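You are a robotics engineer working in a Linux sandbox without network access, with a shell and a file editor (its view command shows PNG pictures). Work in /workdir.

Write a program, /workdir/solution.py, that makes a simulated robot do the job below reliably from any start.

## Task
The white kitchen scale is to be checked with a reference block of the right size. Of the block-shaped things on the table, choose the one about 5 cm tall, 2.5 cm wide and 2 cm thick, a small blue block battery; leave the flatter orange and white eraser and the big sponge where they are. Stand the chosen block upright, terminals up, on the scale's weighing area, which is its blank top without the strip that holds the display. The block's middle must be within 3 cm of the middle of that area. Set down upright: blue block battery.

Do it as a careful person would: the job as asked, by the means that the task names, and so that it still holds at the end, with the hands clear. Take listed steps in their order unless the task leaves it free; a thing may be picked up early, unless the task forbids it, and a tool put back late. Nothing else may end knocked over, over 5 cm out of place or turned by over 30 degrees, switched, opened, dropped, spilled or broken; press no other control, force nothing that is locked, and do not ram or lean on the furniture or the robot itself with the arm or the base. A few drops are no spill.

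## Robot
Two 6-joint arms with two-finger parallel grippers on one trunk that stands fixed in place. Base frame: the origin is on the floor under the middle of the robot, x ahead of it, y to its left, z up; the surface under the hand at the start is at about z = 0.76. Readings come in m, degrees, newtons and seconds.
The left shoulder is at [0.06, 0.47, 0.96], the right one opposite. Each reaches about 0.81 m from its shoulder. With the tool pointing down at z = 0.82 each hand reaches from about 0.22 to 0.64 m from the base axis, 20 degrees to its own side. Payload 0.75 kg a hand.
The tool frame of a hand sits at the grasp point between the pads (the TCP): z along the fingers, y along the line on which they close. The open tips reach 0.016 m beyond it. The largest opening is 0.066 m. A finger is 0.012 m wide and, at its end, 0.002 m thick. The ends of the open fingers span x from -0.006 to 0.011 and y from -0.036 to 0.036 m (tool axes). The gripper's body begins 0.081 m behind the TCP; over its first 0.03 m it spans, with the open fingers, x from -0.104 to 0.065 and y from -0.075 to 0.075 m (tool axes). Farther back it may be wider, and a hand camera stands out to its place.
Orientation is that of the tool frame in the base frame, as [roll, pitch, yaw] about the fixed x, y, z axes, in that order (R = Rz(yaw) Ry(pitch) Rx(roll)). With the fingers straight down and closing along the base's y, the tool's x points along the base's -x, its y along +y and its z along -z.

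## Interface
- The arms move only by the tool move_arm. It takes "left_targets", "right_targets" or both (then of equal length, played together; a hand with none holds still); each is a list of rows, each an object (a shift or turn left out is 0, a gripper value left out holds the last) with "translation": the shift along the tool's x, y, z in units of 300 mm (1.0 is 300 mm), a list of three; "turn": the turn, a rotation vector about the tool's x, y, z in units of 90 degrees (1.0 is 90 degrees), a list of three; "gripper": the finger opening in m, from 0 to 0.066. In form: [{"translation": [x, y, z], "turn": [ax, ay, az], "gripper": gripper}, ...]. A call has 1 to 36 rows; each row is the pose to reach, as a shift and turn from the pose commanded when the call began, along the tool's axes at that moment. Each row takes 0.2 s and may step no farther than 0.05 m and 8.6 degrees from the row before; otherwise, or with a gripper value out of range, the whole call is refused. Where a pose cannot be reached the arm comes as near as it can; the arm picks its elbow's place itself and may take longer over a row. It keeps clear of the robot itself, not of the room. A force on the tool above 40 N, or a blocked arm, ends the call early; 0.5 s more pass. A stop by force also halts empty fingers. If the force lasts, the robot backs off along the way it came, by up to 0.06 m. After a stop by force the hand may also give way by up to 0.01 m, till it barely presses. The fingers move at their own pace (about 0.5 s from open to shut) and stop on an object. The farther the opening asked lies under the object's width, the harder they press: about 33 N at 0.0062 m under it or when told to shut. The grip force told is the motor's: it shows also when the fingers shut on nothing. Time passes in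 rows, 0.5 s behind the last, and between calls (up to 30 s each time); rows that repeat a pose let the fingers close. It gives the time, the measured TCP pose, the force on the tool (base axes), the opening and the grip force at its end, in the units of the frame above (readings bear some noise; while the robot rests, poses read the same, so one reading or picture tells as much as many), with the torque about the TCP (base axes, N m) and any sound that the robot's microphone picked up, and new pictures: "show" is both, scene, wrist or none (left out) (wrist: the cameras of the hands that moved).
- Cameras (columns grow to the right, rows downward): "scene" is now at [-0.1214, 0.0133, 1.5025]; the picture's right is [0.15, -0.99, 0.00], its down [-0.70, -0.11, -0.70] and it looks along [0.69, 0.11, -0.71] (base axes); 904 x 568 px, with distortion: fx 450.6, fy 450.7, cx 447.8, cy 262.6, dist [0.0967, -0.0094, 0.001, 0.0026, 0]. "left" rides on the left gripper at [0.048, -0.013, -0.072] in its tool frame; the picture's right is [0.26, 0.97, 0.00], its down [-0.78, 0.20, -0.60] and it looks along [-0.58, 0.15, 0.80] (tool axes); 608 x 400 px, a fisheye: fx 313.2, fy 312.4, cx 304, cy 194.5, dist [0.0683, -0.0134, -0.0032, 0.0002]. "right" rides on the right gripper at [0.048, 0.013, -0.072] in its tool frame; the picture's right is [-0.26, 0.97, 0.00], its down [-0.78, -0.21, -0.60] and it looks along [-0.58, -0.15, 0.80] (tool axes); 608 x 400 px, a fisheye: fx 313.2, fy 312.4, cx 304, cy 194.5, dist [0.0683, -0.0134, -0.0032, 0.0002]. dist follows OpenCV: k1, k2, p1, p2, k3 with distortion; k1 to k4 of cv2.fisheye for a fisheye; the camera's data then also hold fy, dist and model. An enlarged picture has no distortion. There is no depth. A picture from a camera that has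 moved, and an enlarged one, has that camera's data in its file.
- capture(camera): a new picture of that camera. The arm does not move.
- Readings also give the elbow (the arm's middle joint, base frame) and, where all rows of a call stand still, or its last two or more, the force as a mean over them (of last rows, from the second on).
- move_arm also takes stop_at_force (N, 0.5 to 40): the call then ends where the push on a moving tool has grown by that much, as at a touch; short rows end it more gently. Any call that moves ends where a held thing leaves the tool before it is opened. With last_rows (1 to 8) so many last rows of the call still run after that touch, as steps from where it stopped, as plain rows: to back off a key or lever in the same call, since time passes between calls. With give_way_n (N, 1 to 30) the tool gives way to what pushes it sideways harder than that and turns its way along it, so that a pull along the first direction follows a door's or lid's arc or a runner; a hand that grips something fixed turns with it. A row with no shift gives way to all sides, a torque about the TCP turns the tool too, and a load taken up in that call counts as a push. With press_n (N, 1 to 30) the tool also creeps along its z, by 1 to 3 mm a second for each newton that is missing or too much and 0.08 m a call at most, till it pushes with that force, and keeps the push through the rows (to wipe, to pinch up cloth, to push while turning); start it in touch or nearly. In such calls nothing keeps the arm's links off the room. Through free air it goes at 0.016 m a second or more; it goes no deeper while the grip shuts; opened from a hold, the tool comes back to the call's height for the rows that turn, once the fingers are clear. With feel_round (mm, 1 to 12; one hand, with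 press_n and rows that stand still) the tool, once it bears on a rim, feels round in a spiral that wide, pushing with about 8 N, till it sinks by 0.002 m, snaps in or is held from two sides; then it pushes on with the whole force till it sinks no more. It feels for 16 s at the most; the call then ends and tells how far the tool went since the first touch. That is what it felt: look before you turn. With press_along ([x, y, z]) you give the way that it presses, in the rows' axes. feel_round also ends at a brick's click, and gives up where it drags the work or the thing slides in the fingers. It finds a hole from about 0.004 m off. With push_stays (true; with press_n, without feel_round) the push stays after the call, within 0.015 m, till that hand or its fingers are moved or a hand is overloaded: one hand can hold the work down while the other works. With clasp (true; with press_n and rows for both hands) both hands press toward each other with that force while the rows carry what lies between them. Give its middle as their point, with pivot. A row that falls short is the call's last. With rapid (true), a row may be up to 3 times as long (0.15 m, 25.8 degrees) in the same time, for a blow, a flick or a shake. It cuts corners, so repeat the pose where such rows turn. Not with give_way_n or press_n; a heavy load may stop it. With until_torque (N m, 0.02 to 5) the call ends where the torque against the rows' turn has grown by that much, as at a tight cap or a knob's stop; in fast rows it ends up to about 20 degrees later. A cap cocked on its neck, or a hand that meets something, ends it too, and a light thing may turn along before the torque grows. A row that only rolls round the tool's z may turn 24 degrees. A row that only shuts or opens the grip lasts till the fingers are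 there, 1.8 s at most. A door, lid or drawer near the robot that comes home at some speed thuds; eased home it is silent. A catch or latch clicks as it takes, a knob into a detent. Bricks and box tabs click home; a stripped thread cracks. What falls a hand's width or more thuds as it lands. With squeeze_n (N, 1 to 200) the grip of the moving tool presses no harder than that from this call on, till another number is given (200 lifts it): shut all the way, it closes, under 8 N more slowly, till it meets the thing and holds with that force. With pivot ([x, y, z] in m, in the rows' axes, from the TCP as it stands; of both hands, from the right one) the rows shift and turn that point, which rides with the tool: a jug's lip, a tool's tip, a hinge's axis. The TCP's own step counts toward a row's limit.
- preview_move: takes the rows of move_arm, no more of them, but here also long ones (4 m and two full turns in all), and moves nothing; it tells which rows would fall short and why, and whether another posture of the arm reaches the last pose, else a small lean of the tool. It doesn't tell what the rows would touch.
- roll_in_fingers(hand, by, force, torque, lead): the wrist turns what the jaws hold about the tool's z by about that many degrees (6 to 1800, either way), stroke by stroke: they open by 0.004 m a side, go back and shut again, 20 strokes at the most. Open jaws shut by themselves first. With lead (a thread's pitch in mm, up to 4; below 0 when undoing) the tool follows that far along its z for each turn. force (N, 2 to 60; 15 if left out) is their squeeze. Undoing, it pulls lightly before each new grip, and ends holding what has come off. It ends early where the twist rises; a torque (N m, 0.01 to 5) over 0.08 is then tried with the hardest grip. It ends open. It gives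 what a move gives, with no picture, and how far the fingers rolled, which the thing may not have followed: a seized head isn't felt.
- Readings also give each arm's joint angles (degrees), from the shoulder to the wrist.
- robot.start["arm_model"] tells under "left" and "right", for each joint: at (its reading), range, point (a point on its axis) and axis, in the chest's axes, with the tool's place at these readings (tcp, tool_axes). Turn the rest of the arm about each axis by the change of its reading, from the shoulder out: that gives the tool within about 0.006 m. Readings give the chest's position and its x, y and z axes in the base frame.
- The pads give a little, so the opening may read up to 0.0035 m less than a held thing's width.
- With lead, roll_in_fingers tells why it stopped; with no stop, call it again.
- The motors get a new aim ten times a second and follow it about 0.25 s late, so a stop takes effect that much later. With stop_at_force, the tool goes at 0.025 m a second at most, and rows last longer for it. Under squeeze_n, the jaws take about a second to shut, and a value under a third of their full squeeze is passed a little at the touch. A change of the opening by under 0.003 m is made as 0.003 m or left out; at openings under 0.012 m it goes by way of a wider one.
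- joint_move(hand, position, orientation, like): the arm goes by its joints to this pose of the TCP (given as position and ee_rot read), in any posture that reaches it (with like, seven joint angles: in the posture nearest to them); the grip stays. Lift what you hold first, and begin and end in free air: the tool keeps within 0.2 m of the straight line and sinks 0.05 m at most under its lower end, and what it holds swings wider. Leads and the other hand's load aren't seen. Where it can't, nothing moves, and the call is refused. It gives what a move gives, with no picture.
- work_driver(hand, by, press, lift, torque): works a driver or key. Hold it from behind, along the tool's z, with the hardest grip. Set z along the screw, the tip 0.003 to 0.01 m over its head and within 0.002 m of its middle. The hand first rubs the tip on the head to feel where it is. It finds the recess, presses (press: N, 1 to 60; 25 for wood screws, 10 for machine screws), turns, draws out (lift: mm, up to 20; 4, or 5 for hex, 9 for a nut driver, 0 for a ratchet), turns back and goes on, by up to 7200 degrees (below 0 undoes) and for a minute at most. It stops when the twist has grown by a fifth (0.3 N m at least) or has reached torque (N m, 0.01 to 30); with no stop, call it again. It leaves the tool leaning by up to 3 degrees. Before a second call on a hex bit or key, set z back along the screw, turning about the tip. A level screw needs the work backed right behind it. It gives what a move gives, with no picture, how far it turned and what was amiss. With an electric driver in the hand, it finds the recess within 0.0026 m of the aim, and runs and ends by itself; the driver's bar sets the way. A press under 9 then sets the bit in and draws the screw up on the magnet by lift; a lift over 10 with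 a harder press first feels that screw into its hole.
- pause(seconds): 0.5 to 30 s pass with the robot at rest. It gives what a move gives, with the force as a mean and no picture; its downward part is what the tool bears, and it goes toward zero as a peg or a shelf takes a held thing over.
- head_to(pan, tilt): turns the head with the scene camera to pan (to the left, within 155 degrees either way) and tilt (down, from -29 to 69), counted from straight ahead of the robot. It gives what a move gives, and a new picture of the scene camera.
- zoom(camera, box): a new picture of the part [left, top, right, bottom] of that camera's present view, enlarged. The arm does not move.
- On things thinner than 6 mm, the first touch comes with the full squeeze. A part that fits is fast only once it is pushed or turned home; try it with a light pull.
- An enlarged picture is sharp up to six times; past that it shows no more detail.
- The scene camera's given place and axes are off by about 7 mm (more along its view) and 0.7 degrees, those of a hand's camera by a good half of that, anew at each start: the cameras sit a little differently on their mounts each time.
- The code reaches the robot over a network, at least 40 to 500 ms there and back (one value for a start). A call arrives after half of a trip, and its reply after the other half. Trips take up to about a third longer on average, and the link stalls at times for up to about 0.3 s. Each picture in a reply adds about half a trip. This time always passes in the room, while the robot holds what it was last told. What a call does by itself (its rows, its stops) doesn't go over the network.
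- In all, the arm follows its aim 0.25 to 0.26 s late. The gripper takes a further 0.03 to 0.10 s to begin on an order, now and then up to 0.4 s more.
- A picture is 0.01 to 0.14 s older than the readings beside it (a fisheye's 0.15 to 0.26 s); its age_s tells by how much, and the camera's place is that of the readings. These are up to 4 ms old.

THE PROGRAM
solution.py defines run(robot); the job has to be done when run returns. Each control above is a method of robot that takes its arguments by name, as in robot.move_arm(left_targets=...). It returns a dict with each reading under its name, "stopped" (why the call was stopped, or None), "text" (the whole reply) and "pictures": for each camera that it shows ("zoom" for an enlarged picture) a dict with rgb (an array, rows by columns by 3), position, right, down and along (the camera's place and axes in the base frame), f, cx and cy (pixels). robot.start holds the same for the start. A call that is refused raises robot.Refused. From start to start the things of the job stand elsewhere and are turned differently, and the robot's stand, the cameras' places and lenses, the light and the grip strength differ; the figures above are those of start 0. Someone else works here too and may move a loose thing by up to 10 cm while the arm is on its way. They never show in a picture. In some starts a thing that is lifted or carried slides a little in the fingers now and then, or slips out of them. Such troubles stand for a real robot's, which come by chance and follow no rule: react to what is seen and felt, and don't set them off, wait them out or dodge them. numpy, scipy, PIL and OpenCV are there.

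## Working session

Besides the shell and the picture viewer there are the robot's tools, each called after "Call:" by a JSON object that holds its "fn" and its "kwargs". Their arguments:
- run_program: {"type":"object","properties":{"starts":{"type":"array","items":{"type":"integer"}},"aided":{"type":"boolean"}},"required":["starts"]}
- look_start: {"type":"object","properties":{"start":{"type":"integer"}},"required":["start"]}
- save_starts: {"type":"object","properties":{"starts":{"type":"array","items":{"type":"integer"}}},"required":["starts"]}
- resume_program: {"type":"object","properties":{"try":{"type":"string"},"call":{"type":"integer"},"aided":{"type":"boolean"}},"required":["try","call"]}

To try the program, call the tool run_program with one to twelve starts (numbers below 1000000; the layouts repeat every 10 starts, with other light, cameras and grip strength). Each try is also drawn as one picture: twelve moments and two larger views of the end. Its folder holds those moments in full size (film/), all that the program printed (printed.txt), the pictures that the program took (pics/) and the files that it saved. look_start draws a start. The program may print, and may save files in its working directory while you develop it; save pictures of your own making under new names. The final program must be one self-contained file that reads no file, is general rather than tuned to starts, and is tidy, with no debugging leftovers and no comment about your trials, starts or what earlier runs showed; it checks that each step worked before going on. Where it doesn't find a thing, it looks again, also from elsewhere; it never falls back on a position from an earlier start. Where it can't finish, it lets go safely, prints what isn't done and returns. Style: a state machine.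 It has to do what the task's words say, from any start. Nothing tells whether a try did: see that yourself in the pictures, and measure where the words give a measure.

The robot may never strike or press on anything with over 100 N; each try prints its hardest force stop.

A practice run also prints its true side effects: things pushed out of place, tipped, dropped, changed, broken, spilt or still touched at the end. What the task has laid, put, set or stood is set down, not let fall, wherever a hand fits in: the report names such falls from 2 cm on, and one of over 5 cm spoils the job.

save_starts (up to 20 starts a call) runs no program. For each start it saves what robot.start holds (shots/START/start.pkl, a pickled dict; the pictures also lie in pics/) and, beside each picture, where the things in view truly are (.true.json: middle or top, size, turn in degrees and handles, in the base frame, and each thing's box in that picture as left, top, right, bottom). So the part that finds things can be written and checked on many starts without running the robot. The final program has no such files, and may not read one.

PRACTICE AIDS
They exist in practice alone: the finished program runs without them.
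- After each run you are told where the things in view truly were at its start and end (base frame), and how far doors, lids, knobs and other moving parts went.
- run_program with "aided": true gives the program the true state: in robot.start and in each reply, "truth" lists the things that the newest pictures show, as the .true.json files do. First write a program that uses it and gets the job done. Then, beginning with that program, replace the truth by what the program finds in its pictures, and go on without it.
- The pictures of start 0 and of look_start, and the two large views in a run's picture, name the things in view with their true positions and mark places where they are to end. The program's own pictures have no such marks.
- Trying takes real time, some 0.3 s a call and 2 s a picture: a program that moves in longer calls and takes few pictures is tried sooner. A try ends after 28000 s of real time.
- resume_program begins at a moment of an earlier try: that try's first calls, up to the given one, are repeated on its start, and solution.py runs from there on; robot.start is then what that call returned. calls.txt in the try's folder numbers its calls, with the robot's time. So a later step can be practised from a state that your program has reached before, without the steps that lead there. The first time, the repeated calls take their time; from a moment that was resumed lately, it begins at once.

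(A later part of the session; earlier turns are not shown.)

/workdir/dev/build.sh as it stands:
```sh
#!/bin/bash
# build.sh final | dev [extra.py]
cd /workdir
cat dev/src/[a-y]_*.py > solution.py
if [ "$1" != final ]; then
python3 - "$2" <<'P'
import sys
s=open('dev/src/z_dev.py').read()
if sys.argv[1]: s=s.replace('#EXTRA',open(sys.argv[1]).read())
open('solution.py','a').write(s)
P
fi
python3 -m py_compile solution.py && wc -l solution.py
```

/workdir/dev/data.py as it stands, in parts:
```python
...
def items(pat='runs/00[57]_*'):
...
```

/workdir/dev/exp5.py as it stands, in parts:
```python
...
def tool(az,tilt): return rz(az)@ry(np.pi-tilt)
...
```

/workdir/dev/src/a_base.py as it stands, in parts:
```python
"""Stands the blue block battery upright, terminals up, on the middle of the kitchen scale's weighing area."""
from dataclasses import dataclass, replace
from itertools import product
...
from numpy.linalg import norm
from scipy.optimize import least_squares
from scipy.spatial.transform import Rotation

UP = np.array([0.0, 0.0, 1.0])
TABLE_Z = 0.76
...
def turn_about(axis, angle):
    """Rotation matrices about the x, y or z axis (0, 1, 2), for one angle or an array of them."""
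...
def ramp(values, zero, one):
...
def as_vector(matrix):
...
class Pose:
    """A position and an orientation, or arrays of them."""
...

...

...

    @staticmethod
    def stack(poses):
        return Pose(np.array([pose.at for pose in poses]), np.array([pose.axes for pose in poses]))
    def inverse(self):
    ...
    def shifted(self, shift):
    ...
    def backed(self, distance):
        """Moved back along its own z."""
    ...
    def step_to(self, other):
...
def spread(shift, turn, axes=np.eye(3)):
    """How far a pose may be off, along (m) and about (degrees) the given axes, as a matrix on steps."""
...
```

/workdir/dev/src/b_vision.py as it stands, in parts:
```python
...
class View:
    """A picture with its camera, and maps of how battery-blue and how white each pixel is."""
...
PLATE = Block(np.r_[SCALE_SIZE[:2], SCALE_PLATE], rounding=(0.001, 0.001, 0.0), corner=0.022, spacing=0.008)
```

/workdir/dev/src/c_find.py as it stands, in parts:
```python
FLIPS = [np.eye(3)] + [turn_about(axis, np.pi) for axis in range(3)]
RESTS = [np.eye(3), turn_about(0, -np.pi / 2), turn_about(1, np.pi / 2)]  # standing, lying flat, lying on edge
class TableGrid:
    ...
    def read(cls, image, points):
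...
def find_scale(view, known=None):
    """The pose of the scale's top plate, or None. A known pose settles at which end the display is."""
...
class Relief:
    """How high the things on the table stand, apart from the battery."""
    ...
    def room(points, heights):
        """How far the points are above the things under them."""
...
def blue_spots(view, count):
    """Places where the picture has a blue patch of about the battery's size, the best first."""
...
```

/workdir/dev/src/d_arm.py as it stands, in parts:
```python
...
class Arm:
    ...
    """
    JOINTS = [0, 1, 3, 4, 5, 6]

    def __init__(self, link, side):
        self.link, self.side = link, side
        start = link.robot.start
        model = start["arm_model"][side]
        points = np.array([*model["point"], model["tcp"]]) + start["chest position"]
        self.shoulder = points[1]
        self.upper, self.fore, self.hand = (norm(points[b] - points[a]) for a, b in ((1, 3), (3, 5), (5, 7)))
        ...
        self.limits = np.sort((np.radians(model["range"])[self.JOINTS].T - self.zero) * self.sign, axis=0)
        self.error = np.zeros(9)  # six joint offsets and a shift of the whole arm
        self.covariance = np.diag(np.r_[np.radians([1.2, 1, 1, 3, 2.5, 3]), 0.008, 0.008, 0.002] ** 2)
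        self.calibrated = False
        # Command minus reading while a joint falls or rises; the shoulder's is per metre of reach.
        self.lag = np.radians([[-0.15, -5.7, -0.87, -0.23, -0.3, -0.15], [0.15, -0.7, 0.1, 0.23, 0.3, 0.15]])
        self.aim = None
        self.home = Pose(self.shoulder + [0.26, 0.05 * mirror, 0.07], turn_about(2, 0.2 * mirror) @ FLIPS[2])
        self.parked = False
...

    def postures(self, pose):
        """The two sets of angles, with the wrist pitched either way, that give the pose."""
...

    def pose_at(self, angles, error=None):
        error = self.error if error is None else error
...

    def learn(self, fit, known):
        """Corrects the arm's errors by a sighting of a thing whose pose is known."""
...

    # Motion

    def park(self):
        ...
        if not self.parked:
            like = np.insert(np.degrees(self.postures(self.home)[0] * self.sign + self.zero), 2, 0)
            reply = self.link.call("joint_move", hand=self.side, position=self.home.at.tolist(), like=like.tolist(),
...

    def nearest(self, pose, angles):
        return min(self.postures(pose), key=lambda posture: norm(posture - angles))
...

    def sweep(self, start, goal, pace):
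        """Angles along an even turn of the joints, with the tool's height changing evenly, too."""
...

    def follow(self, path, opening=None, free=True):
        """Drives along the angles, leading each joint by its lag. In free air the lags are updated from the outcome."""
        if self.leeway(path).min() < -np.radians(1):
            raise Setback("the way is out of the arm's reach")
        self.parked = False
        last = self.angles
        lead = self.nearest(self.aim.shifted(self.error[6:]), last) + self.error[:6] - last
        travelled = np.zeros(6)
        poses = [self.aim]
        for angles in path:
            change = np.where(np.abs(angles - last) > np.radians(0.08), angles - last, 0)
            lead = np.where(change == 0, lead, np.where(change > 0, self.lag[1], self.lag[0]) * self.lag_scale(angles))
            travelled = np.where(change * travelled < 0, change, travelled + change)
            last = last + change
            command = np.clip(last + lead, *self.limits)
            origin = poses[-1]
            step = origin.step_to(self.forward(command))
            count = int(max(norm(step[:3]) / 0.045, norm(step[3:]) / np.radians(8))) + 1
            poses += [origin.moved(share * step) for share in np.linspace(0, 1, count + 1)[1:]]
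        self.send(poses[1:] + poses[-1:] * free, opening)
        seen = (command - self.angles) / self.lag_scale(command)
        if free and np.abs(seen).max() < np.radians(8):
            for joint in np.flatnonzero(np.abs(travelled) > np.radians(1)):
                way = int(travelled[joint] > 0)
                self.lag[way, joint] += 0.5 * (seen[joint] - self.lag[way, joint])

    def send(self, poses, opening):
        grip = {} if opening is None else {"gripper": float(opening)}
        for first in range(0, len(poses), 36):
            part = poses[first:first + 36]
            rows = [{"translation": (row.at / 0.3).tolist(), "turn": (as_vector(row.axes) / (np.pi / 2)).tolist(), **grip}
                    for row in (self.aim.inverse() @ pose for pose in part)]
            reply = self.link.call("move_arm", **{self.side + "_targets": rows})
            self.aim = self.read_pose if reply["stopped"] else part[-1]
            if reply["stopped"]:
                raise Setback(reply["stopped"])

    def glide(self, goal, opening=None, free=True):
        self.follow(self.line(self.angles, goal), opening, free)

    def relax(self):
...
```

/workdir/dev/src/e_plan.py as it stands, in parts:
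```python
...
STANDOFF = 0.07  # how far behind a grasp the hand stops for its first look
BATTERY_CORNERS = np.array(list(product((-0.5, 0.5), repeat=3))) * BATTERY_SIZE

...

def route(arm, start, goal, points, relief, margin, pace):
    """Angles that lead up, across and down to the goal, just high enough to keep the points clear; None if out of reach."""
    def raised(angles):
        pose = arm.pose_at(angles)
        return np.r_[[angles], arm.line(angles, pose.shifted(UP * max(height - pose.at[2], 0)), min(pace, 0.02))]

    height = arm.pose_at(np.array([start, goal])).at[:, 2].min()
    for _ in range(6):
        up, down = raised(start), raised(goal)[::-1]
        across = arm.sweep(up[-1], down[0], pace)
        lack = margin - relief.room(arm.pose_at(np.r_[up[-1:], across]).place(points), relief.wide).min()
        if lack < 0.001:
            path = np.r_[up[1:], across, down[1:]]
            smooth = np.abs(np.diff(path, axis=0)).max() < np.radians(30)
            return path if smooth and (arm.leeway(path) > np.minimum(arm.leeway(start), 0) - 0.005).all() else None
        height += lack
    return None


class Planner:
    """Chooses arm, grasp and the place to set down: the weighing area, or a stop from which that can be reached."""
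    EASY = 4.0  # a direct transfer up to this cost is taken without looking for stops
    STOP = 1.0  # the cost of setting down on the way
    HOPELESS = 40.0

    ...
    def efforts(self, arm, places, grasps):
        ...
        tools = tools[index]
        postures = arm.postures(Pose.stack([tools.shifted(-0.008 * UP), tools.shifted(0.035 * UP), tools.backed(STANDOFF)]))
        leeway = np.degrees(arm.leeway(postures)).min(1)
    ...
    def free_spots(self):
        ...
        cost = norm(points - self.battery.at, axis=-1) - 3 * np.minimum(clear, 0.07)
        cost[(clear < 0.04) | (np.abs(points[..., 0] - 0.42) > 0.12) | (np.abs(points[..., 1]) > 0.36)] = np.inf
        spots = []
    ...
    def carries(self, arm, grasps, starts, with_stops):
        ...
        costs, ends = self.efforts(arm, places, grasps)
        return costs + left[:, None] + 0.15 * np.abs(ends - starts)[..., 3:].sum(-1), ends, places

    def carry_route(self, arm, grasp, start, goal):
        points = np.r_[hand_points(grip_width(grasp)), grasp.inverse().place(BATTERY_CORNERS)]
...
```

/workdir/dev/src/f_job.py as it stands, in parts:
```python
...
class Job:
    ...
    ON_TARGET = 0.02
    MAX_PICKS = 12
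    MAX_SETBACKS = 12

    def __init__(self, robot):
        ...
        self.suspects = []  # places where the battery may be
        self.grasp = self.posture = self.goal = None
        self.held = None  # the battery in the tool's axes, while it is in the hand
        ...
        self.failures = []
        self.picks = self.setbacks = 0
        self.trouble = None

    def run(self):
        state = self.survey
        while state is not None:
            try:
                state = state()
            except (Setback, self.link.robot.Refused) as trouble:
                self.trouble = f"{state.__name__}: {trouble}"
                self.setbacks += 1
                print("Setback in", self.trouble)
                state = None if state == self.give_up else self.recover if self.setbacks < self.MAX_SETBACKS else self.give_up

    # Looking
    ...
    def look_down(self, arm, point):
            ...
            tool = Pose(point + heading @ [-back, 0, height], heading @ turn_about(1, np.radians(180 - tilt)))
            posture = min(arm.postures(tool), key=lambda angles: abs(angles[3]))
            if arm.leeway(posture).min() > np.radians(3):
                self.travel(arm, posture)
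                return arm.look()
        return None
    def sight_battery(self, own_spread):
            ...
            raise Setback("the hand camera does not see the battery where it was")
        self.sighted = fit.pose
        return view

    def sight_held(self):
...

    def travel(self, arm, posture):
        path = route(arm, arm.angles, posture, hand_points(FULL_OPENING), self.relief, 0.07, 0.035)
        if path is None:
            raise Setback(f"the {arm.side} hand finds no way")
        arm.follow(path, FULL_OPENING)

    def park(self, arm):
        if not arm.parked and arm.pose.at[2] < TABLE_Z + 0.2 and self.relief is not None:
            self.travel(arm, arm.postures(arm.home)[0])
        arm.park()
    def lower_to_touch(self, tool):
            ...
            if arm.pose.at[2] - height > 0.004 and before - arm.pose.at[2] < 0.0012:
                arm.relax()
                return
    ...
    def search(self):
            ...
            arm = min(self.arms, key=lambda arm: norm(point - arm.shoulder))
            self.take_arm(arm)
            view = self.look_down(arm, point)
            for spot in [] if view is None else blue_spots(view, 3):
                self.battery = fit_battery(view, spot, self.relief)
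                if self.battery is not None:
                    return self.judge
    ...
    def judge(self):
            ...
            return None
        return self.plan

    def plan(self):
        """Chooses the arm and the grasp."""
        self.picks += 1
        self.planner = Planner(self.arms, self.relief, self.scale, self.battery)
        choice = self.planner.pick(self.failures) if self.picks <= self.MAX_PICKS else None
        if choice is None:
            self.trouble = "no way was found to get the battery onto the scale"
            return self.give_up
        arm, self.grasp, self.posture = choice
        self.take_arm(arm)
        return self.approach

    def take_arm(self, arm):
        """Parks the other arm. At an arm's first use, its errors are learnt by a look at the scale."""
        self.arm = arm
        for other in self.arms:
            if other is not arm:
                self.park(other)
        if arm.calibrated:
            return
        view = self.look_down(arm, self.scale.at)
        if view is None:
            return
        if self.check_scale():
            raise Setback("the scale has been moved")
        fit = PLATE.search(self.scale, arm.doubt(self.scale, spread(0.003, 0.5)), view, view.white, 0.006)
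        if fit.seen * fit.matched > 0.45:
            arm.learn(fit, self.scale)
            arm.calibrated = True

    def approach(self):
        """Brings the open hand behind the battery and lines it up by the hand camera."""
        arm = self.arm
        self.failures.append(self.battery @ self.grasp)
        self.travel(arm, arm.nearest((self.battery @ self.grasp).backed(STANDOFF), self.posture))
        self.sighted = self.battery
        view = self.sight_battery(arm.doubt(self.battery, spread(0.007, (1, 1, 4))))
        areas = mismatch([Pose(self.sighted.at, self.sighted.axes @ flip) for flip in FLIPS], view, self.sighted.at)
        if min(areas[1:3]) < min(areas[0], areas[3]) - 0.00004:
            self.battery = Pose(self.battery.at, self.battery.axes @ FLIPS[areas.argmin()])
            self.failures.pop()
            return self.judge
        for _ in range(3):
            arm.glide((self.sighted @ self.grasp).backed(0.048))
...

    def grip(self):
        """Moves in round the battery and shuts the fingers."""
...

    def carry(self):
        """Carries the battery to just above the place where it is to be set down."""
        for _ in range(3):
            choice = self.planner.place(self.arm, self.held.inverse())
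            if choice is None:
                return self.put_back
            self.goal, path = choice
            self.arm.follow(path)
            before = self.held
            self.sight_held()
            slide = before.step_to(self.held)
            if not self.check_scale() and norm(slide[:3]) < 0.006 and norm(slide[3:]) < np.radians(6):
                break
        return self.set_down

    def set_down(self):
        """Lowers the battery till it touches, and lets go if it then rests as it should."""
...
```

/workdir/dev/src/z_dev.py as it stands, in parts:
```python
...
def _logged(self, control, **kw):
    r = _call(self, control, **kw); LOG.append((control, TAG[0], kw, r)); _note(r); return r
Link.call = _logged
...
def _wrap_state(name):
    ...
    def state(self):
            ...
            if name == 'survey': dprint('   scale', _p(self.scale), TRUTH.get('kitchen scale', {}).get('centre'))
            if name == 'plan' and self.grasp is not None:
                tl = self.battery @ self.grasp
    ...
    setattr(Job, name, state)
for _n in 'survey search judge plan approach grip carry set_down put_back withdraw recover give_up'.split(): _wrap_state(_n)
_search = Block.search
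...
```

```bash
cd /workdir; cp -r dev/src dev/src_v1; python3 - <<'E'
import re
def sub(path, old, new):
    s=open(path).read(); assert s.count(old)==1,(path,old,s.count(old)); open(path,'w').write(s.replace(old,new))
A='dev/src/a_base.py'; D='dev/src/d_arm.py'; P='dev/src/e_plan.py'; J='dev/src/f_job.py'
sub(A,'from dataclasses import dataclass, replace','from dataclasses import dataclass')
sub(A,'from scipy.optimize import least_squares\n','')

# ---- arm
sub(D,'''    JOINTS = [0, 1, 3, 4, 5, 6]
''','''    JOINTS = [0, 1, 3, 4, 5, 6]
    # Command minus reading while a joint falls or rises, and how far that may vary; the shoulder's is per metre of reach.
    USUAL_LAG = np.radians([[-0.1, -5.2, -0.87, -0.2, -0.3, -0.2], [0.1, -0.7, 0.0, 0.2, 0.3, 0.1]])
    LAG_RANGE = np.radians([0.3, 1.6, 0.5, 0.4, 0.4, 0.4])
    # How far the six joint offsets and the shift of the whole arm may be off at first, and change between postures.
    FIRST_DOUBT = np.r_[np.radians([1.2, 1, 1, 3, 2.5, 3]), 0.008, 0.008, 0.002]
    DRIFT = np.r_[np.radians([0.2, 0.3, 0.3, 0.7, 0.5, 0.7]), 0.001, 0.001, 0.001]
''')
sub(D,'''        self.error = np.zeros(9)  # six joint offsets and a shift of the whole arm
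        self.covariance = np.diag(np.r_[np.radians([1.2, 1, 1, 3, 2.5, 3]), 0.008, 0.008, 0.002] ** 2)
        self.calibrated = False
        # Command minus reading while a joint falls or rises; the shoulder's is per metre of reach.
        self.lag = np.radians([[-0.15, -5.7, -0.87, -0.23, -0.3, -0.15], [0.15, -0.7, 0.1, 0.23, 0.3, 0.15]])
        self.aim = None
''','''        self.error = np.zeros(9)
        self.covariance = np.diag(self.FIRST_DOUBT ** 2)
        self.calibrated = False
        self.lag = self.USUAL_LAG.copy()
        self.aim = None  # the pose last commanded
''')
s=open(D).read()
a=s.index('    def postures(self, pose):'); b=s.index('    def pose_at(')
s=s[:a]+'''    def posture(self, pose):
        """The angles that give the pose, with the wrist pitched downward."""
        arm = self.reach_for(pose.at - self.error[6:] - self.hand * pose.axes[..., 2], self.fore * UP)
        m = np.swapaxes(turn_about(2, arm[..., 0]) @ turn_about(1, arm[..., 1] + arm[..., 2]), -1, -2) @ pose.axes
        wrist = np.stack([np.arctan2(m[..., 1, 2], m[..., 0, 2]), np.arccos(np.clip(m[..., 2, 2], -1, 1)),
                          np.arctan2(m[..., 2, 1], -m[..., 2, 0])], -1)
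        return np.concatenate([arm, wrist], -1) - self.error[:6]

'''+s[b:]
a=s.index('    def learn(self'); b=s.index('    # Motion')
s=s[:a]+'''    def learn(self, fit, known, own):
        """Corrects the arm's errors by a sighting of a thing whose pose is known to within its own spread."""
        noise = own @ own.T + np.linalg.inv(fit.information + np.eye(6))
        slope = self.sensitivity(fit.pose)
        gain = self.covariance @ slope.T @ np.linalg.inv(slope @ self.covariance @ slope.T + noise)
        self.error = self.error + gain @ fit.pose.step_to(known)
        self.covariance = self.covariance - gain @ slope @ self.covariance + np.diag(self.DRIFT ** 2)

'''+s[b:]
a=s.index('    def nearest(self'); b=s.index('    def sweep(')
s=s[:a]+'''    def at_ease(self):
        """The command under which the hand stays where it is without pressing."""
        return self.forward(self.angles + self.lag.mean(0) * self.lag_scale(self.angles))

    def line(self, start, goal, pace=0.012):
        """Angles along the straight way from one pose to another."""
        step = start.step_to(goal)
        count = int(max(norm(step[:3]) / pace, norm(step[3:]) / np.radians(4))) + 1
        return self.posture(start.moved(np.linspace(0, 1, count + 1)[1:, None] * step))

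'''+s[b:]
a=s.index('    def follow(self')
s=s[:a]+'''    def follow(self, path, opening=None, free=True):
        """Drives along the angles, leading each joint by its lag. In free air the lags are updated from the outcome."""
        last = self.angles
        if self.leeway(path).min() < -np.radians(1) or np.abs(np.diff(np.r_[[last], path], axis=0)).max() > np.radians(40):
            raise Setback("the way is out of the arm's reach")
        self.parked = False
        lead = self.posture(self.aim.shifted(self.error[6:])) + self.error[:6] - last
        travelled = np.zeros(6)
        poses = [self.aim]
        for angles in path:
            change = np.where(np.abs(angles - last) > np.radians(0.08), angles - last, 0)
            lead = np.where(change == 0, lead, np.where(change > 0, self.lag[1], self.lag[0]) * self.lag_scale(angles))
            travelled = np.where(change * travelled < 0, change, travelled + change)
            last = last + change
            command = np.clip(last + lead, *self.limits)
            origin = poses[-1]
            step = origin.step_to(self.forward(command))
            count = int(max(norm(step[:3]) / 0.045, norm(step[3:]) / np.radians(8))) + 1
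            poses += [origin.moved(share * step) for share in np.linspace(0, 1, count + 1)[1:]]
        self.send(poses[1:] + poses[-1:] * free, opening, preview=len(path) > 1)
        if free:
            seen = (command - self.angles) / self.lag_scale(command)
            moved = np.array([travelled < -np.radians(1), travelled > np.radians(1)])
            self.lag = np.clip(self.lag + 0.5 * moved * (seen - self.lag),
                               self.USUAL_LAG - self.LAG_RANGE, self.USUAL_LAG + self.LAG_RANGE)

    def send(self, poses, opening=None, preview=False):
        grip = {} if opening is None else {"gripper": float(opening)}
        for first in range(0, len(poses), 36):
            part = poses[first:first + 36]
            rows = {self.side + "_targets": [
                {"translation": (row.at / 0.3).tolist(), "turn": (as_vector(row.axes) / (np.pi / 2)).tolist(), **grip}
                for row in (self.aim.inverse() @ pose for pose in part)]}
            if preview:
                verdict = self.link.call("preview_move", **rows)["text"]
                if "fall short" in verdict:
                    raise Setback(verdict)
            reply = self.link.call("move_arm", **rows)
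            if reply["stopped"]:
                self.aim = self.read_pose
                raise Setback(reply["stopped"])
            if "out of reach" in reply["text"]:
                self.aim = self.at_ease()
                raise Setback(f"the {self.side} hand fell short of its aim")
            self.aim = part[-1]

    def glide(self, goal, opening=None, free=True):
        self.follow(self.line(self.pose, goal), opening, free)

    def set_fingers(self, opening):
        self.send([self.aim] * 2, opening)
'''
s=s.replace('self.postures(self.home)[0]','self.posture(self.home)')
open(D,'w').write(s)

# ---- planner
s=open(P).read()
a=s.index('def route('); b=s.index('class Planner')
s=s[:a]+'''def route(arm, start, goal, points, relief, margin, pace):
    """Angles that lead up, and angles that lead across and down to the goal, just high enough to keep the points clear.

    None if the way is out of reach.
    """
    def raised(angles):
        pose = arm.pose_at(angles)
        return np.r_[[angles], arm.line(pose, pose.shifted(UP * max(height - pose.at[2], 0)), min(pace, 0.02))]

    height = arm.pose_at(np.array([start, goal])).at[:, 2].min()
    for _ in range(6):
        up, down = raised(start), raised(goal)[::-1]
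        across = arm.sweep(up[-1], down[0], pace)
        lack = margin - relief.room(arm.pose_at(np.r_[up[-1:], across]).place(points), relief.wide).min()
        if lack < 0.001:
            path = np.r_[up, across, down[1:]]
            smooth = np.abs(np.diff(path, axis=0)).max() < np.radians(30)
            within = (arm.leeway(path) > np.minimum(arm.leeway(start), 0) - 0.005).all()
            return (up[1:], path[len(up):]) if smooth and within else None
        height += lack
    return None


'''+s[b:]
a=s.index('        postures = arm.postures(Pose.stack('); b=s.index('    @staticmethod\n    def resting')
s=s[:a]+'''        postures = arm.posture(Pose.stack([tools.shifted(-0.015 * UP), tools.shifted(0.04 * UP), tools.backed(STANDOFF)]))
        leeway = np.degrees(arm.leeway(postures)).min(0)
        pitch, roll = np.degrees(postures[..., 4]).min(0), np.degrees(np.ptp(postures[..., 3], axis=0))
        wrist_x = tools.backed(arm.hand).at[:, 0]
        cost = ((ramp(leeway / [5, 3, 12, 25, 12, 25], 1, 0) ** 2).sum(-1) + 2 * ramp(pitch, 24, 10) + roll / 60
                + 0.1 * np.abs(postures[0, :, 3]) + ramp(tools.axes[:, 2, 2], -0.72, -0.45) + 2 * ramp(wrist_x, 0.21, 0.16))
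        able = (leeway.min(-1) > 0) & (pitch > 10) & (roll < 45) & (wrist_x > 0.16)
        cost[able] += crowding(tools[able], np.minimum(grip_width(grasps)[index[1][able]] + 0.02, FULL_OPENING), self.relief)
        costs[index], angles[index] = np.where(able, cost, np.inf), postures[0]
        return costs, angles

'''+s[b:]
s=s.replace("(np.abs(points[..., 0] - 0.42) > 0.12)","(np.abs(points[..., 0] - 0.44) > 0.1)")
a=s.index('    def carry_route(')
s=s[:a]+'''    def carry_route(self, arm, grasp, start, place):
        points = np.r_[hand_points(grip_width(grasp)), grasp.inverse().place(BATTERY_CORNERS)]
        return route(arm, start, arm.posture((place @ grasp).shifted(HOVER * UP)), points, self.relief, CLEARANCE, 0.02)

    def pick(self, failures, begun=None):
        """The arm and the grasp, or None. Hand poses that failed before cost more, and an arm and grasp begun with less."""
        def likeness(grasps, tool):
            return ramp(((self.battery @ grasps).axes * tool.axes).sum((1, 2)), 2.75, 2.95)

        for with_stops in (False, True):
            options = []
            for arm in self.arms:
                (here,), (starts,) = self.efforts(arm, self.battery[None], GRASPS)
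                able = np.flatnonzero(np.isfinite(here))
                grasps, starts = GRASPS[able], starts[able]
                costs, places = self.carries(arm, grasps, starts, with_stops)
                total = here[able] + GRASP_COSTS[able] + costs.min(0) + 0.2 * (not arm.calibrated)
                total += sum(1.5 * likeness(grasps, tool) for tool in failures)
                if begun is not None and begun[0] is arm:
                    total -= 0.7 * likeness(grasps, self.battery @ begun[1])
                options += [(total[k], arm, grasps[k], starts[k], places[costs[:, k].argmin()]) for k in np.argsort(total)[:30]]
            for cost, arm, grasp, start, place in sorted(options, key=lambda option: option[0]):
                if cost < (self.HOPELESS if with_stops else self.EASY) and self.carry_route(arm, grasp, start, place):
                    return arm, grasp
        return None

    def place(self, arm, grasp):
        """Where to set down the battery that the arm holds, and the route to just above there; or None."""
        for with_stops in (False, True):
            costs, places = self.carries(arm, grasp[None], arm.angles, with_stops)
            for k in np.argsort(costs[:, 0])[:20]:
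                if costs[k, 0] < (self.HOPELESS if with_stops else self.EASY):
                    legs = self.carry_route(arm, grasp, arm.angles, places[k])
                    if legs:
                        return places[k], legs
        return None
'''
s=s.replace(".sum(-1), ends, places",".sum(-1), places")
s=s.replace("BATTERY_CORNERS = ","CLEARANCE = 0.02  # how far over other things the battery is carried\nHOVER = 0.024  # how far over its place the battery is brought\nBATTERY_CORNERS = ",1)
open(P,'w').write(s)

# ---- job
sub(J,'''    MAX_PICKS = 12
''','''    MAX_STEPS = 150
''')
sub(J,'self.grasp = self.posture = self.goal = None','self.grasp = self.goal = None')
sub(J,'''        self.picks = self.setbacks = 0
        self.trouble = None

    def run(self):
        state = self.survey
        while state is not None:
            try:
                state = state()
            except (Setback, self.link.robot.Refused) as trouble:
                self.trouble = f"{state.__name__}: {trouble}"
                self.setbacks += 1
                print("Setback in", self.trouble)
                state = None if state == self.give_up else self.recover if self.setbacks < self.MAX_SETBACKS else self.give_up
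''','''        self.trouble = "it took too many steps"

    def run(self):
        state, steps, setbacks = self.survey, 0, 0
        while state is not None:
            steps += 1
            if steps > self.MAX_STEPS or setbacks > self.MAX_SETBACKS:
                state = self.give_up
            try:
                state = state()
            except (Setback, self.link.robot.Refused) as trouble:
                self.trouble = f"{state.__name__}: {trouble}"
                print("Setback in", self.trouble)
                setbacks += 1
                state = None if state == self.give_up else self.recover
''')
sub(J,'''            posture = min(arm.postures(tool), key=lambda angles: abs(angles[3]))
            if arm.leeway(posture).min() > np.radians(3):
                self.travel(arm, posture)
''','''            if arm.leeway(arm.posture(tool)).min() > np.radians(3):
                self.travel(arm, tool)
''')
sub(J,'''        self.sighted = fit.pose
        return view
''','''        self.sighted = fit.pose
        return view, fit
''')
sub(J,'''    def travel(self, arm, posture):
        path = route(arm, arm.angles, posture, hand_points(FULL_OPENING), self.relief, 0.07, 0.035)
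        if path is None:
            raise Setback(f"the {arm.side} hand finds no way")
        arm.follow(path, FULL_OPENING)
''','''    def travel(self, arm, tool):
        legs = route(arm, arm.angles, arm.posture(tool), hand_points(FULL_OPENING), self.relief, 0.07, 0.035)
        if legs is None:
            raise Setback(f"the {arm.side} hand finds no way")
        arm.follow(np.concatenate(legs), FULL_OPENING)

    def take_arm(self, arm):
        self.arm = arm
        for other in self.arms:
            if other is not arm:
                self.park(other)
''')
sub(J,'self.travel(arm, arm.postures(arm.home)[0])','self.travel(arm, arm.home)')
sub(J,'arm.relax()','arm.send([arm.at_ease()])')
sub(J,'''            self.take_arm(arm)
            view = self.look_down(arm, point)
''','''            self.take_arm(arm)
            if not arm.calibrated:
                self.calibrate()
            view = self.look_down(arm, point)
''')
s=open(J).read()
a=s.index('        return self.plan\n\n    def plan(self):'); b=s.index('    def grip(self):')
s=s[:a]+'''        self.planner = Planner(self.arms, self.relief, self.scale, self.battery)
        return self.plan

    def plan(self):
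        """Chooses the arm and the grasp."""
        choice = self.planner.pick(self.failures)
        if choice is None:
            self.trouble = "no way was found to get the battery onto the scale"
            return self.give_up
        arm, self.grasp = choice
        self.take_arm(arm)
        return self.approach if arm.calibrated else self.calibrate

    def calibrate(self):
        """Learns the working arm's errors by a look at the scale."""
        arm = self.arm
        view = self.look_down(arm, self.scale.at)
        if self.check_scale():
            raise Setback("the scale has been moved")
        if view is not None:
            fit = PLATE.search(self.scale, arm.doubt(self.scale, spread(0.003, 0.5)), view, view.white, 0.006)
            if fit.seen * fit.matched > 0.45:
                arm.learn(fit, self.scale, spread(0.002, 0.4))
        arm.calibrated = True
        return self.plan

    def approach(self):
        """Brings the open hand behind the battery and checks the battery and the grasp by the hand camera."""
        arm = self.arm
        self.failures.append(self.battery @ self.grasp)
        self.travel(arm, (self.battery @ self.grasp).backed(STANDOFF))
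        self.sighted = self.battery
        view, fit = self.sight_battery(arm.doubt(self.battery, spread(0.007, (1, 1, 4))))
        self.failures.pop()
        areas = mismatch([Pose(fit.pose.at, fit.pose.axes @ flip) for flip in FLIPS], view, fit.pose.at)
        if min(areas[1:3]) < min(areas[0], areas[3]) - 0.00004:
            self.battery = Pose(self.battery.at, self.battery.axes @ FLIPS[areas.argmin()])
            return self.judge
        from_hand = arm.pose.inverse() @ fit.pose
        arm.learn(fit, self.battery, spread((0.003, 0.003, 0.001), (0.7, 0.7, 3)))
        self.sighted = arm.pose @ from_hand
        choice = self.planner.pick(self.failures, (arm, self.grasp))
        if choice is None or choice[0] is not arm:
            return self.plan
        turn = norm(self.grasp.step_to(choice[1])[3:])
        self.grasp = choice[1]
        return self.line_up if turn < np.radians(16) else self.approach

    def line_up(self):
        """Steers the hand by its camera to just behind the battery."""
        arm = self.arm
        self.failures.append(self.battery @ self.grasp)
        for _ in range(3):
            arm.glide((self.sighted @ self.grasp).backed(0.048))
            self.sight_battery(spread(0.003, (0.7, 0.7, 2)))
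            if norm(arm.pose.at - (self.sighted @ self.grasp).backed(0.048).at) < 0.004:
                return self.grip
        raise Setback("the hand does not come into line with the battery")

'''+s[b:]
a=s.index('    def carry(self):'); b=s.index('    def set_down(self):')
s=s[:a]+'''    def carry(self):
        """Lifts the battery until it is clear, then takes it to just above the place where it is to be set down."""
        arm, before = self.arm, self.held
        choice = self.planner.place(arm, before.inverse())
        if choice is None:
            return self.put_back
        self.goal, (up, across) = choice
        too_low = arm.pose_at(up[-1]).at[2] - arm.pose.at[2] > 0.005
        arm.follow(up if too_low else np.r_[up, across])
        self.sight_held()
        slide = before.step_to(self.held)
        if too_low or self.check_scale() or norm(slide[:3]) > 0.006 or norm(slide[3:]) > np.radians(6):
            return self.carry
        return self.set_down

'''+s[b:]
open(J,'w').write(s)
Z='dev/src/z_dev.py'
s=open(Z).read()
s=s.replace("judge plan approach grip","judge plan calibrate approach line_up grip").replace("if name == 'plan' and","if name in ('plan','approach') and")
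s=s.replace("LOG.append((control, TAG[0], kw, r)); _note(r); return r","\n    if control != 'preview_move': LOG.append((control, TAG[0], kw, r)); _note(r)\n    return r")
open(Z,'w').write(s)
E
cat > dev/t8.py <<'E'
exec(open('/workdir/dev/lib.py').read())
class Rb: pass
def desc(arm,tool,q):
    z=tool.axes[:,2]; return f"{arm.side} tilt {np.degrees(np.arccos(-z[2])):.0f} {'cam' if tool.axes[2,0]<0 else 'mount'}-low q {np.degrees(q).round()} z {tool.at[2]:.3f}"
for name,L in items('runs/007_start*'):
  rb=Rb(); rb.start=L[0][3]; lk=Link(rb); arms=[Arm(lk,'left'),Arm(lk,'right')]
  r=[r for m,t,kw,r in L if t=='survey'][0]; v=View(r['pictures']['scene']); sc=find_scale(v); rel=Relief(v,sc)
  z=View([r for m,t,kw,r in L if t=='bat'][0]['pictures']['zoom']); bat=fit_battery(z,blue_spots(z,1)[0],rel)
  cases=[bat]
  if name[4:] in sys.argv[1:]: cases+=[Pose(np.r_[bat.at[:2],TABLE_Z+.0085],turn_about(2,np.radians(a-90))@RESTS[1]) for a in range(0,360,30)]+[Pose(bat.at,bat.axes@FLIPS[1])]
  for b in cases:
    t0=time.time(); pl=Planner(arms,rel,sc,b); o=pl.pick([])
    head=f"{name[4:]} dir {np.degrees(np.arctan2(b.axes[1,2],b.axes[0,2])):.0f} up {b.axes[2,2]:.0f} {time.time()-t0:.1f}s"
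    if o is None: print(head,'NONE'); continue
    arm,g=o; q=arm.posture(b@g)
    lk.readings=dict(lk.readings); lk.readings[arm.side+'_joint angles']=np.insert(np.degrees(q*arm.sign+arm.zero),2,0)
    goal,legs=pl.place(arm,g); path=np.concatenate(legs); P=arm.pose_at(path)
    print(head,desc(arm,b@g,q),f'w {grip_width(g)*1e3:.0f} op {widest_opening(b@g,grip_width(g),rel)*1e3:.0f} ->',goal.at.round(2).tolist(),f'up {goal.axes[2,2]:.0f}',desc(arm,goal@g,path[-1])[5:],f'top {P.at[:,2].max():.3f} n {len(path)}')
E
python3 dev/t8.py start11 start9; dev/build.sh dev
```

```text
start11 dir 132 up 1 0.2s left tilt 22 cam-low q [ -48.   59.   60.   17.   77. -139.] z 0.786 w 17 op 53 -> [0.44, -0.06, 0.8] up 1 tilt 23 cam-low q [-58.  72.  27.  15.  64. -43.] z 0.804 top 0.828 n 22
start11 dir 0 up 0 6.2s left tilt 0 mount-low q [-41.  51.  75.   0.  54. 139.] z 0.778 w 26 op 62 -> [0.43, 0.15, 0.77] up 0 tilt 0 mount-low q [-41.  50.  70.   0.  59. 109.] z 0.778 top 0.803 n 10
start11 dir 30 up 0 7.4s left tilt 0 cam-low q [-40.  50.  76.   0.  54. -70.] z 0.778 w 26 op 62 -> [0.43, 0.15, 0.77] up 0 tilt 0 cam-low q [-41.  50.  70.   0.  59. -71.] z 0.778 top 0.803 n 5
start11 dir 60 up 0 6.6s left tilt 0 mount-low q [-40.  50.  76.   0.  54.  80.] z 0.778 w 26 op 62 -> [0.43, 0.15, 0.77] up 0 tilt 0 mount-low q [-41.  50.  70.   0.  59. 109.] z 0.778 top 0.803 n 9
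start11 dir 90 up 0 7.3s left tilt 0 mount-low q [-40.  50.  76.   0.  54.  50.] z 0.778 w 26 op 62 -> [0.43, 0.15, 0.77] up 0 tilt 0 mount-low q [-41.  50.  70.   0.  59. 109.] z 0.778 top 0.803 n 15
start11 dir 120 up 0 6.3s left tilt 0 mount-low q [-41.  50.  77.   0.  53.  19.] z 0.778 w 26 op 62 -> [0.43, 0.15, 0.77] up 0 tilt 0 mount-low q [-41.  50.  70.   0.  59. 109.] z 0.778 top 0.803 n 21
start11 dir 150 up 0 5.5s left tilt 0 mount-low q [-41.  50.  77.  -0.  53. -11.] z 0.778 w 26 op 62 -> [0.43, 0.15, 0.77] up 0 tilt 0 mount-low q [-41.  50.  71.  -0.  59. -71.] z 0.778 top 0.802 n 16
start11 dir 180 up 0 6.7s left tilt 0 mount-low q [-41.  50.  77.  -0.  54. -41.] z 0.778 w 26 op 62 -> [0.43, 0.15, 0.77] up 0 tilt 0 mount-low q [-41.  50.  71.  -0.  59. -71.] z 0.778 top 0.802 n 10
start11 dir -150 up 0 7.0s left tilt 0 mount-low q [-41.  50.  76.  -0.  54. -71.] z 0.778 w 26 op 62 -> [0.43, 0.15, 0.77] up 0 tilt 0 mount-low q [-41.  50.  71.  -0.  59. -71.] z 0.778 top 0.802 n 5
start11 dir -120 up 0 0.2s left tilt 30 mount-low q [-53.  58.  65.  29.  71.  54.] z 0.781 w 26 op 62 -> [0.44, -0.06, 0.8] up 1 tilt 60 cam-low q [-38.  72.  41. -67.  63. 103.] z 0.811 top 0.837 n 23
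start11 dir -90 up 0 0.1s left tilt 30 mount-low q [-49.  67.  47.  19.  89.  36.] z 0.781 w 26 op 62 -> [0.44, -0.06, 0.8] up 1 tilt 60 cam-low q [-38.  72.  41. -67.  63. 103.] z 0.811 top 0.839 n 22
start11 dir -60 up 0 6.5s left tilt 0 cam-low q [-41.  51.  75.  -0.  54.  19.] z 0.778 w 26 op 62 -> [0.43, 0.15, 0.77] up 0 tilt 0 cam-low q [-41.  50.  70.   0.  59. -71.] z 0.778 top 0.803 n 21
start11 dir -30 up 0 5.3s left tilt 0 cam-low q [-41.  51.  75.   0.  54. -11.] z 0.778 w 26 op 62 -> [0.43, 0.15, 0.77] up 0 tilt 0 cam-low q [-41.  50.  70.   0.  59. -71.] z 0.778 top 0.803 n 16
start11 dir -48 up -1 6.3s left tilt 45 mount-low q [-55.  43. 106.  92.  33.  48.] z 0.790 w 26 op 62 -> [0.43, 0.15, 0.77] up 0 tilt 45 cam-low q [ -59.   53.   79.   54.   61. -122.] z 0.778 top 0.814 n 39
start12 dir 71 up 1 0.1s left tilt 45 cam-low q [ -51.   59.   67.   58.   49. -104.] z 0.800 w 17 op 53 -> [0.45, -0.15, 0.8] up 1 tilt 45 cam-low q [-60.  75.  26.  12.  35. -17.] z 0.818 top 0.842 n 20
start13 dir 176 up 1 0.6s right tilt 23 cam-low q [65. 76. 27. -8. 56. 19.] z 0.786 w 17 op 53 -> [0.43, -0.05, 0.8] up 1  tilt 23 cam-low q [50. 48. 73. -7. 37. 15.] z 0.804 top 0.828 n 13
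start15 dir -148 up 1 0.5s left tilt 45 mount-low q [-21.  50.  86. -54.  60. -54.] z 0.803 w 17 op 53 -> [0.44, -0.15, 0.8] up 1 tilt 45 mount-low q [ -53.   74.   28.  -30.   40. -137.] z 0.821 top 0.845 n 19
start16 dir 48 up 1 0.1s right tilt 30 cam-low q [56. 77. 27. -6. 47. 11.] z 0.786 w 26 op 62 -> [0.44, -0.15, 0.8] up 1  tilt 30 cam-low q [ 52.  46.  78. -36.  57. 103.] z 0.804 top 0.828 n 22
start18 dir -166 up 1 0.3s left tilt 15 cam-low q [-33.  46.  85.   4.  35. -12.] z 0.786 w 17 op 53 -> [0.43, -0.04, 0.8] up 1 tilt 15 cam-low q [-55.  71.  27.   4.  68. -16.] z 0.804 top 0.828 n 16
start4 dir 151 up 1 0.3s right tilt 22 cam-low q [ 61.  76.  26.   8.  57. -21.] z 0.786 w 26 op 62 -> [0.48, -0.04, 0.8] up 1  tilt 23 cam-low q [ 43.  56.  58.   9.  45. -22.] z 0.804 top 0.828 n 14
start6 dir 54 up 1 0.2s right tilt 30 cam-low q [56. 78. 25. -5. 48. 11.] z 0.786 w 26 op 62 -> [0.44, -0.15, 0.8] up 1  tilt 30 cam-low q [ 52.  47.  77. -36.  57. 103.] z 0.804 top 0.828 n 22
start8 dir -107 up 1 0.2s left tilt 15 cam-low q [-31.  47.  82.   3.  36.  -8.] z 0.786 w 17 op 53 -> [0.45, -0.04, 0.8] up 1 tilt 15 cam-low q [-53.  71.  26.   1.  68.  -3.] z 0.804 top 0.828 n 16
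start9 dir 66 up 1 0.2s left tilt 45 cam-low q [ -47.   49.   88.   70.   39. -113.] z 0.803 w 26 op 62 -> [0.44, -0.17, 0.8] up 1 tilt 45 cam-low q [-62.  75.  25.  14.  36. -19.] z 0.821 top 0.845 n 21
start9 dir 0 up 0 3.6s left tilt 0 cam-low q [-33.  60.  56.   0.  64. -33.] z 0.778 w 26 op 62 -> [0.48, 0.13, 0.77] up 0 tilt 0 cam-low q [-39.  60.  51.   0.  69. -99.] z 0.778 top 0.803 n 17
start9 dir 30 up 0 3.0s left tilt 0 mount-low q [-33.  60.  56.   0.  64. 117.] z 0.782 w 26 op 62 -> [0.48, 0.13, 0.77] up 0 tilt 0 mount-low q [-39.  60.  51.   0.  69.  81.] z 0.782 top 0.807 n 11
start9 dir 60 up 0 3.6s left tilt 0 mount-low q [-33.  60.  57.   0.  64.  87.] z 0.782 w 26 op 54 -> [0.48, 0.13, 0.77] up 0 tilt 0 mount-low q [-39.  60.  51.   0.  69.  81.] z 0.782 top 0.807 n 6
start9 dir 90 up 0 3.8s left tilt 15 cam-low q [ -38.   67.   43.   12.   79. -131.] z 0.782 w 26 op 62 -> [0.48, 0.13, 0.77] up 0 tilt 15 cam-low q [ -44.   63.   46.   15.   75. -109.] z 0.782 top 0.806 n 8
start9 dir 120 up 0 2.9s left tilt 0 mount-low q [-33.  59.  58.   0.  63.  27.] z 0.778 w 26 op 62 -> [0.48, 0.13, 0.77] up 0 tilt 0 mount-low q [-39.  60.  51.   0.  69.  81.] z 0.778 top 0.803 n 14
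start9 dir 150 up 0 3.0s left tilt 0 mount-low q [-34.  59.  58.  -0.  63.  -4.] z 0.778 w 26 op 62 -> [0.48, 0.13, 0.77] up 0 tilt 0 mount-low q [-39.  60.  51.  -0.  69. -69.] z 0.778 top 0.803 n 17
start9 dir 180 up 0 3.6s left tilt 0 cam-low q [-34.  59.  58.  -0.  63. 146.] z 0.782 w 26 op 62 -> [0.48, 0.13, 0.77] up 0 tilt 0 cam-low q [-39.  60.  51.  -0.  69. 111.] z 0.782 top 0.807 n 11
start9 dir -150 up 0 4.0s left tilt 23 cam-low q [-26.  70.  38. -19.  85. 128.] z 0.781 w 26 op 54 -> [0.48, 0.13, 0.77] up 0 tilt 23 cam-low q [-32.  70.  34. -20.  87. 121.] z 0.781 top 0.805 n 6
start9 dir -120 up 0 3.4s left tilt 8 mount-low q [-37.  60.  56.   8.  65.  80.] z 0.782 w 26 op 54 -> [0.48, 0.13, 0.77] up 0 tilt 8 mount-low q [-42.  58.  55.   8.  65. 105.] z 0.782 top 0.806 n 8
start9 dir -90 up 0 3.0s left tilt 0 mount-low q [ -34.   60.   56.   -0.   64. -124.] z 0.782 w 26 op 62 -> [0.48, 0.13, 0.77] up 0 tilt 0 mount-low q [-39.  60.  51.  -0.  69. -69.] z 0.782 top 0.806 n 14
start9 dir -60 up 0 3.6s left tilt 0 cam-low q [-34.  61.  56.  -0.  64.  26.] z 0.778 w 26 op 62 -> [0.48, 0.13, 0.77] up 0 tilt 0 cam-low q [-39.  60.  51.  -0.  69. 111.] z 0.778 top 0.803 n 20
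start9 dir -30 up 0 3.3s left tilt 0 cam-low q [-33.  61.  55.   0.  64.  -3.] z 0.778 w 26 op 62 -> [0.39, 0.02, 0.77] up 0 tilt 0 cam-low q [-53.  64.  43.  -0.  73.   7.] z 0.778 top 0.802 n 13
start9 dir -114 up -1 2.8s left tilt 45 mount-low q [-47.  50.  87.  72.  39.  64.] z 0.790 w 26 op 62 -> [0.48, 0.04, 0.77] up 0 tilt 45 cam-low q [-34.  60.  65. -59.  43.  96.] z 0.778 top 0.823 n 29
1251 solution.py
```

Call:
{"fn": "run_program", "kwargs": {"starts": [5,11,9,1], "aided": true}}

```text
start 5: the program ran to its end; ended at 113 s after 86 calls; force stops 1, the hardest at 40 N; side effects: none; picture: runs/011_start5/film.png
truly, at the start (base frame, m): block battery middle [0.421, 0.17, 0.784], turned -112.0 degrees; kitchen scale pan top [0.438, -0.15, 0.778], turned -90.0 degrees; kitchen scale tare button middle [0.334, -0.205, 0.779], slid to -0.0 (shut 0.0, open 0.002); pencil eraser middle [0.37, 0.13, 0.766], turned -90.0 degrees; kitchen scale middle [0.42, -0.15, 0.769], turned -90.0 degrees; sponge middle [0.43, 0.25, 0.776]; banana peel card middle [0.595, -0.125, 0.762], turned -59.0 degrees; teddy card middle [0.588, 0.161, 0.762], turned -92.0 degrees; battery card middle [0.589, 0.192, 0.762], turned -91.0 degrees; light bulb card middle [0.59, -0.265, 0.762], turned -57.0 degrees; tomato card middle [0.622, 0.158, 0.762], turned -105.0 degrees; cracked cup card middle [0.625, -0.195, 0.762], turned -89.0 degrees
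truly, at the end (base frame, m): block battery middle [0.435, -0.145, 0.802], turned -140.0 degrees; kitchen scale pan top [0.438, -0.15, 0.778], turned -90.0 degrees; sponge middle [0.43, 0.25, 0.776]; kitchen scale tare button middle [0.334, -0.205, 0.779], slid to -0.0 (shut 0.0, open 0.002); kitchen scale middle [0.42, -0.15, 0.769], turned -90.0 degrees; apple core card middle [0.6, -0.4, 0.762], turned -82.0 degrees; pencil eraser middle [0.37, 0.13, 0.766], turned -90.0 degrees; light bulb card middle [0.59, -0.265, 0.762], turned -57.0 degrees; bottle card middle [0.635, -0.335, 0.762], turned -119.0 degrees; battery card middle [0.589, 0.192, 0.762], turned -91.0 degrees
truly, parts that move: kitchen scale tare button slides from 0 (shut) to 2 (open) mm: -0 at the start, -0 to -0 on the way, -0 at the end
Setback in carry: stopped in row 4 (right hand): the force on the tool passed its limit at 40 N (the readings are from after the stop); the commanded pose is now the measured one
Done: the battery stands on the scale, 5 mm from the middle of the weighing area.

start 11: the program ran to its end; ended at 757 s after 602 calls; force stops 0; side effects: none; picture: runs/011_start11/film.png
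truly, at the start (base frame, m): block battery middle [0.42, 0.166, 0.784], turned 85.0 degrees; kitchen scale pan top [0.438, -0.05, 0.778], turned -90.0 degrees; kitchen scale tare button middle [0.334, -0.105, 0.779], slid to -0.0 (shut 0.0, open 0.002); kitchen scale middle [0.42, -0.05, 0.769], turned -90.0 degrees; pencil eraser middle [0.37, 0.23, 0.766], turned -90.0 degrees; banana peel card middle [0.595, -0.025, 0.762], turned -59.0 degrees; light bulb card middle [0.59, -0.165, 0.762], turned -57.0 degrees; sponge middle [0.43, 0.35, 0.776]; cracked cup card middle [0.625, -0.095, 0.762], turned -89.0 degrees; bottle card middle [0.635, -0.235, 0.762], turned -119.0 degrees; teddy card middle [0.588, 0.261, 0.762], turned -92.0 degrees; apple core card middle [0.6, -0.3, 0.762], turned -82.0 degrees; toothbrush card middle [0.685, -0.155, 0.762], turned -99.0 degrees; battery card middle [0.589, 0.292, 0.762], turned -91.0 degrees; tomato card middle [0.622, 0.258, 0.762], turned -105.0 degrees
truly, at the end (base frame, m): block battery middle [0.339, 0.133, 0.784], turned 61.0 degrees; kitchen scale pan top [0.438, -0.05, 0.778], turned -90.0 degrees; sponge middle [0.43, 0.35, 0.776]; pencil eraser middle [0.37, 0.23, 0.766], turned -90.0 degrees; kitchen scale tare button middle [0.334, -0.105, 0.779], slid to -0.0 (shut 0.0, open 0.002); battery card middle [0.589, 0.292, 0.762], turned -91.0 degrees; apple core card middle [0.6, -0.3, 0.762], turned -82.0 degrees; teddy card middle [0.588, 0.261, 0.762], turned -92.0 degrees; tomato card middle [0.622, 0.258, 0.762], turned -105.0 degrees; fish bone card middle [0.671, -0.426, 0.763], turned -83.0 degrees; plaster card middle [0.671, -0.475, 0.763], turned -89.0 degrees
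truly, parts that move: kitchen scale tare button slides from 0 (shut) to 2 (open) mm: -0 at the start, -0 to -0 on the way, -0 at the end
Not done: the battery has not been stood on the scale's weighing area; it took too many steps

start 9: the program ran to its end; ended at 68 s after 50 calls; force stops 0; side effects: none; picture: runs/011_start9/film.png
truly, at the start (base frame, m): block battery middle [0.507, 0.188, 0.784], turned 101.0 degrees; kitchen scale pan top [0.438, -0.15, 0.778], turned -90.0 degrees; kitchen scale tare button middle [0.334, -0.205, 0.779], slid to -0.0 (shut 0.0, open 0.002); sponge middle [0.43, 0.25, 0.776]; kitchen scale middle [0.42, -0.15, 0.769], turned -90.0 degrees; pencil eraser middle [0.37, 0.13, 0.766], turned -90.0 degrees; battery card middle [0.589, 0.192, 0.762], turned -91.0 degrees; teddy card middle [0.588, 0.161, 0.762], turned -92.0 degrees; banana peel card middle [0.595, -0.125, 0.762], turned -59.0 degrees; tomato card middle [0.622, 0.158, 0.762], turned -105.0 degrees; light bulb card middle [0.59, -0.265, 0.762], turned -57.0 degrees; cracked cup card middle [0.625, -0.195, 0.762], turned -89.0 degrees; cigarette end card middle [0.725, 0.13, 0.762], turned -121.0 degrees; bottle card middle [0.635, -0.335, 0.762], turned -119.0 degrees; toothbrush card middle [0.685, -0.255, 0.762], turned -99.0 degrees
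truly, at the end (base frame, m): block battery middle [0.453, -0.155, 0.802], turned 110.0 degrees; kitchen scale pan top [0.438, -0.15, 0.778], turned -90.0 degrees; sponge middle [0.429, 0.251, 0.776]; kitchen scale tare button middle [0.334, -0.205, 0.779], slid to -0.0 (shut 0.0, open 0.002); kitchen scale middle [0.42, -0.15, 0.769], turned -90.0 degrees; apple core card middle [0.6, -0.4, 0.762], turned -82.0 degrees; pencil eraser middle [0.37, 0.13, 0.766], turned -90.0 degrees; light bulb card middle [0.59, -0.265, 0.762], turned -57.0 degrees; bottle card middle [0.635, -0.335, 0.762], turned -119.0 degrees; battery card middle [0.589, 0.192, 0.762], turned -91.0 degrees
truly, parts that move: kitchen scale tare button slides from 0 (shut) to 2 (open) mm: -0 at the start, -0 to -0 on the way, -0 at the end
Done: the battery stands on the scale, 16 mm from the middle of the weighing area.

start 1: the program ran to its end; ended at 57 s after 44 calls; force stops 0; side effects: none; picture: runs/011_start1/film.png
truly, at the start (base frame, m): block battery middle [0.42, 0.166, 0.784], turned 85.0 degrees; kitchen scale pan top [0.438, -0.05, 0.778], turned -90.0 degrees; sponge middle [0.43, 0.35, 0.776]; pencil eraser middle [0.37, 0.23, 0.766], turned -90.0 degrees; teddy card middle [0.588, 0.261, 0.762], turned -92.0 degrees; battery card middle [0.589, 0.292, 0.762], turned -91.0 degrees; tomato card middle [0.622, 0.258, 0.762], turned -105.0 degrees; kitchen scale tare button middle [0.334, -0.105, 0.779], slid to -0.0 (shut 0.0, open 0.002); kitchen scale middle [0.42, -0.05, 0.769], turned -90.0 degrees; cigarette end card middle [0.725, 0.23, 0.762], turned -121.0 degrees; green recycling bin middle [0.775, 0.297, 0.785], turned -139.0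 degrees; banana peel card middle [0.595, -0.025, 0.762], turned -59.0 degrees; red hazardous waste bin middle [0.823, 0.329, 0.785], turned -152.0 degrees
truly, at the end (base frame, m): block battery middle [0.447, -0.057, 0.802], turned -7.0 degrees; kitchen scale pan top [0.438, -0.05, 0.778], turned -90.0 degrees; sponge middle [0.43, 0.35, 0.776]; pencil eraser middle [0.37, 0.23, 0.766], turned -90.0 degrees; kitchen scale tare button middle [0.334, -0.105, 0.779], slid to -0.0 (shut 0.0, open 0.002); battery card middle [0.589, 0.292, 0.762], turned -91.0 degrees; apple core card middle [0.6, -0.3, 0.762], turned -82.0 degrees; teddy card middle [0.588, 0.261, 0.762], turned -92.0 degrees; tomato card middle [0.622, 0.258, 0.762], turned -105.0 degrees; fish bone card middle [0.671, -0.427, 0.763], turned -83.0 degrees; plaster card middle [0.671, -0.476, 0.763], turned -89.0 degrees; bottle card middle [0.635, -0.235, 0.762], turned -119.0 degrees
truly, parts that move: kitchen scale tare button slides from 0 (shut) to 2 (open) mm: -0 at the start, -0 to -0 on the way, -0 at the end
Done: the battery stands on the scale, 11 mm from the middle of the weighing area.
```

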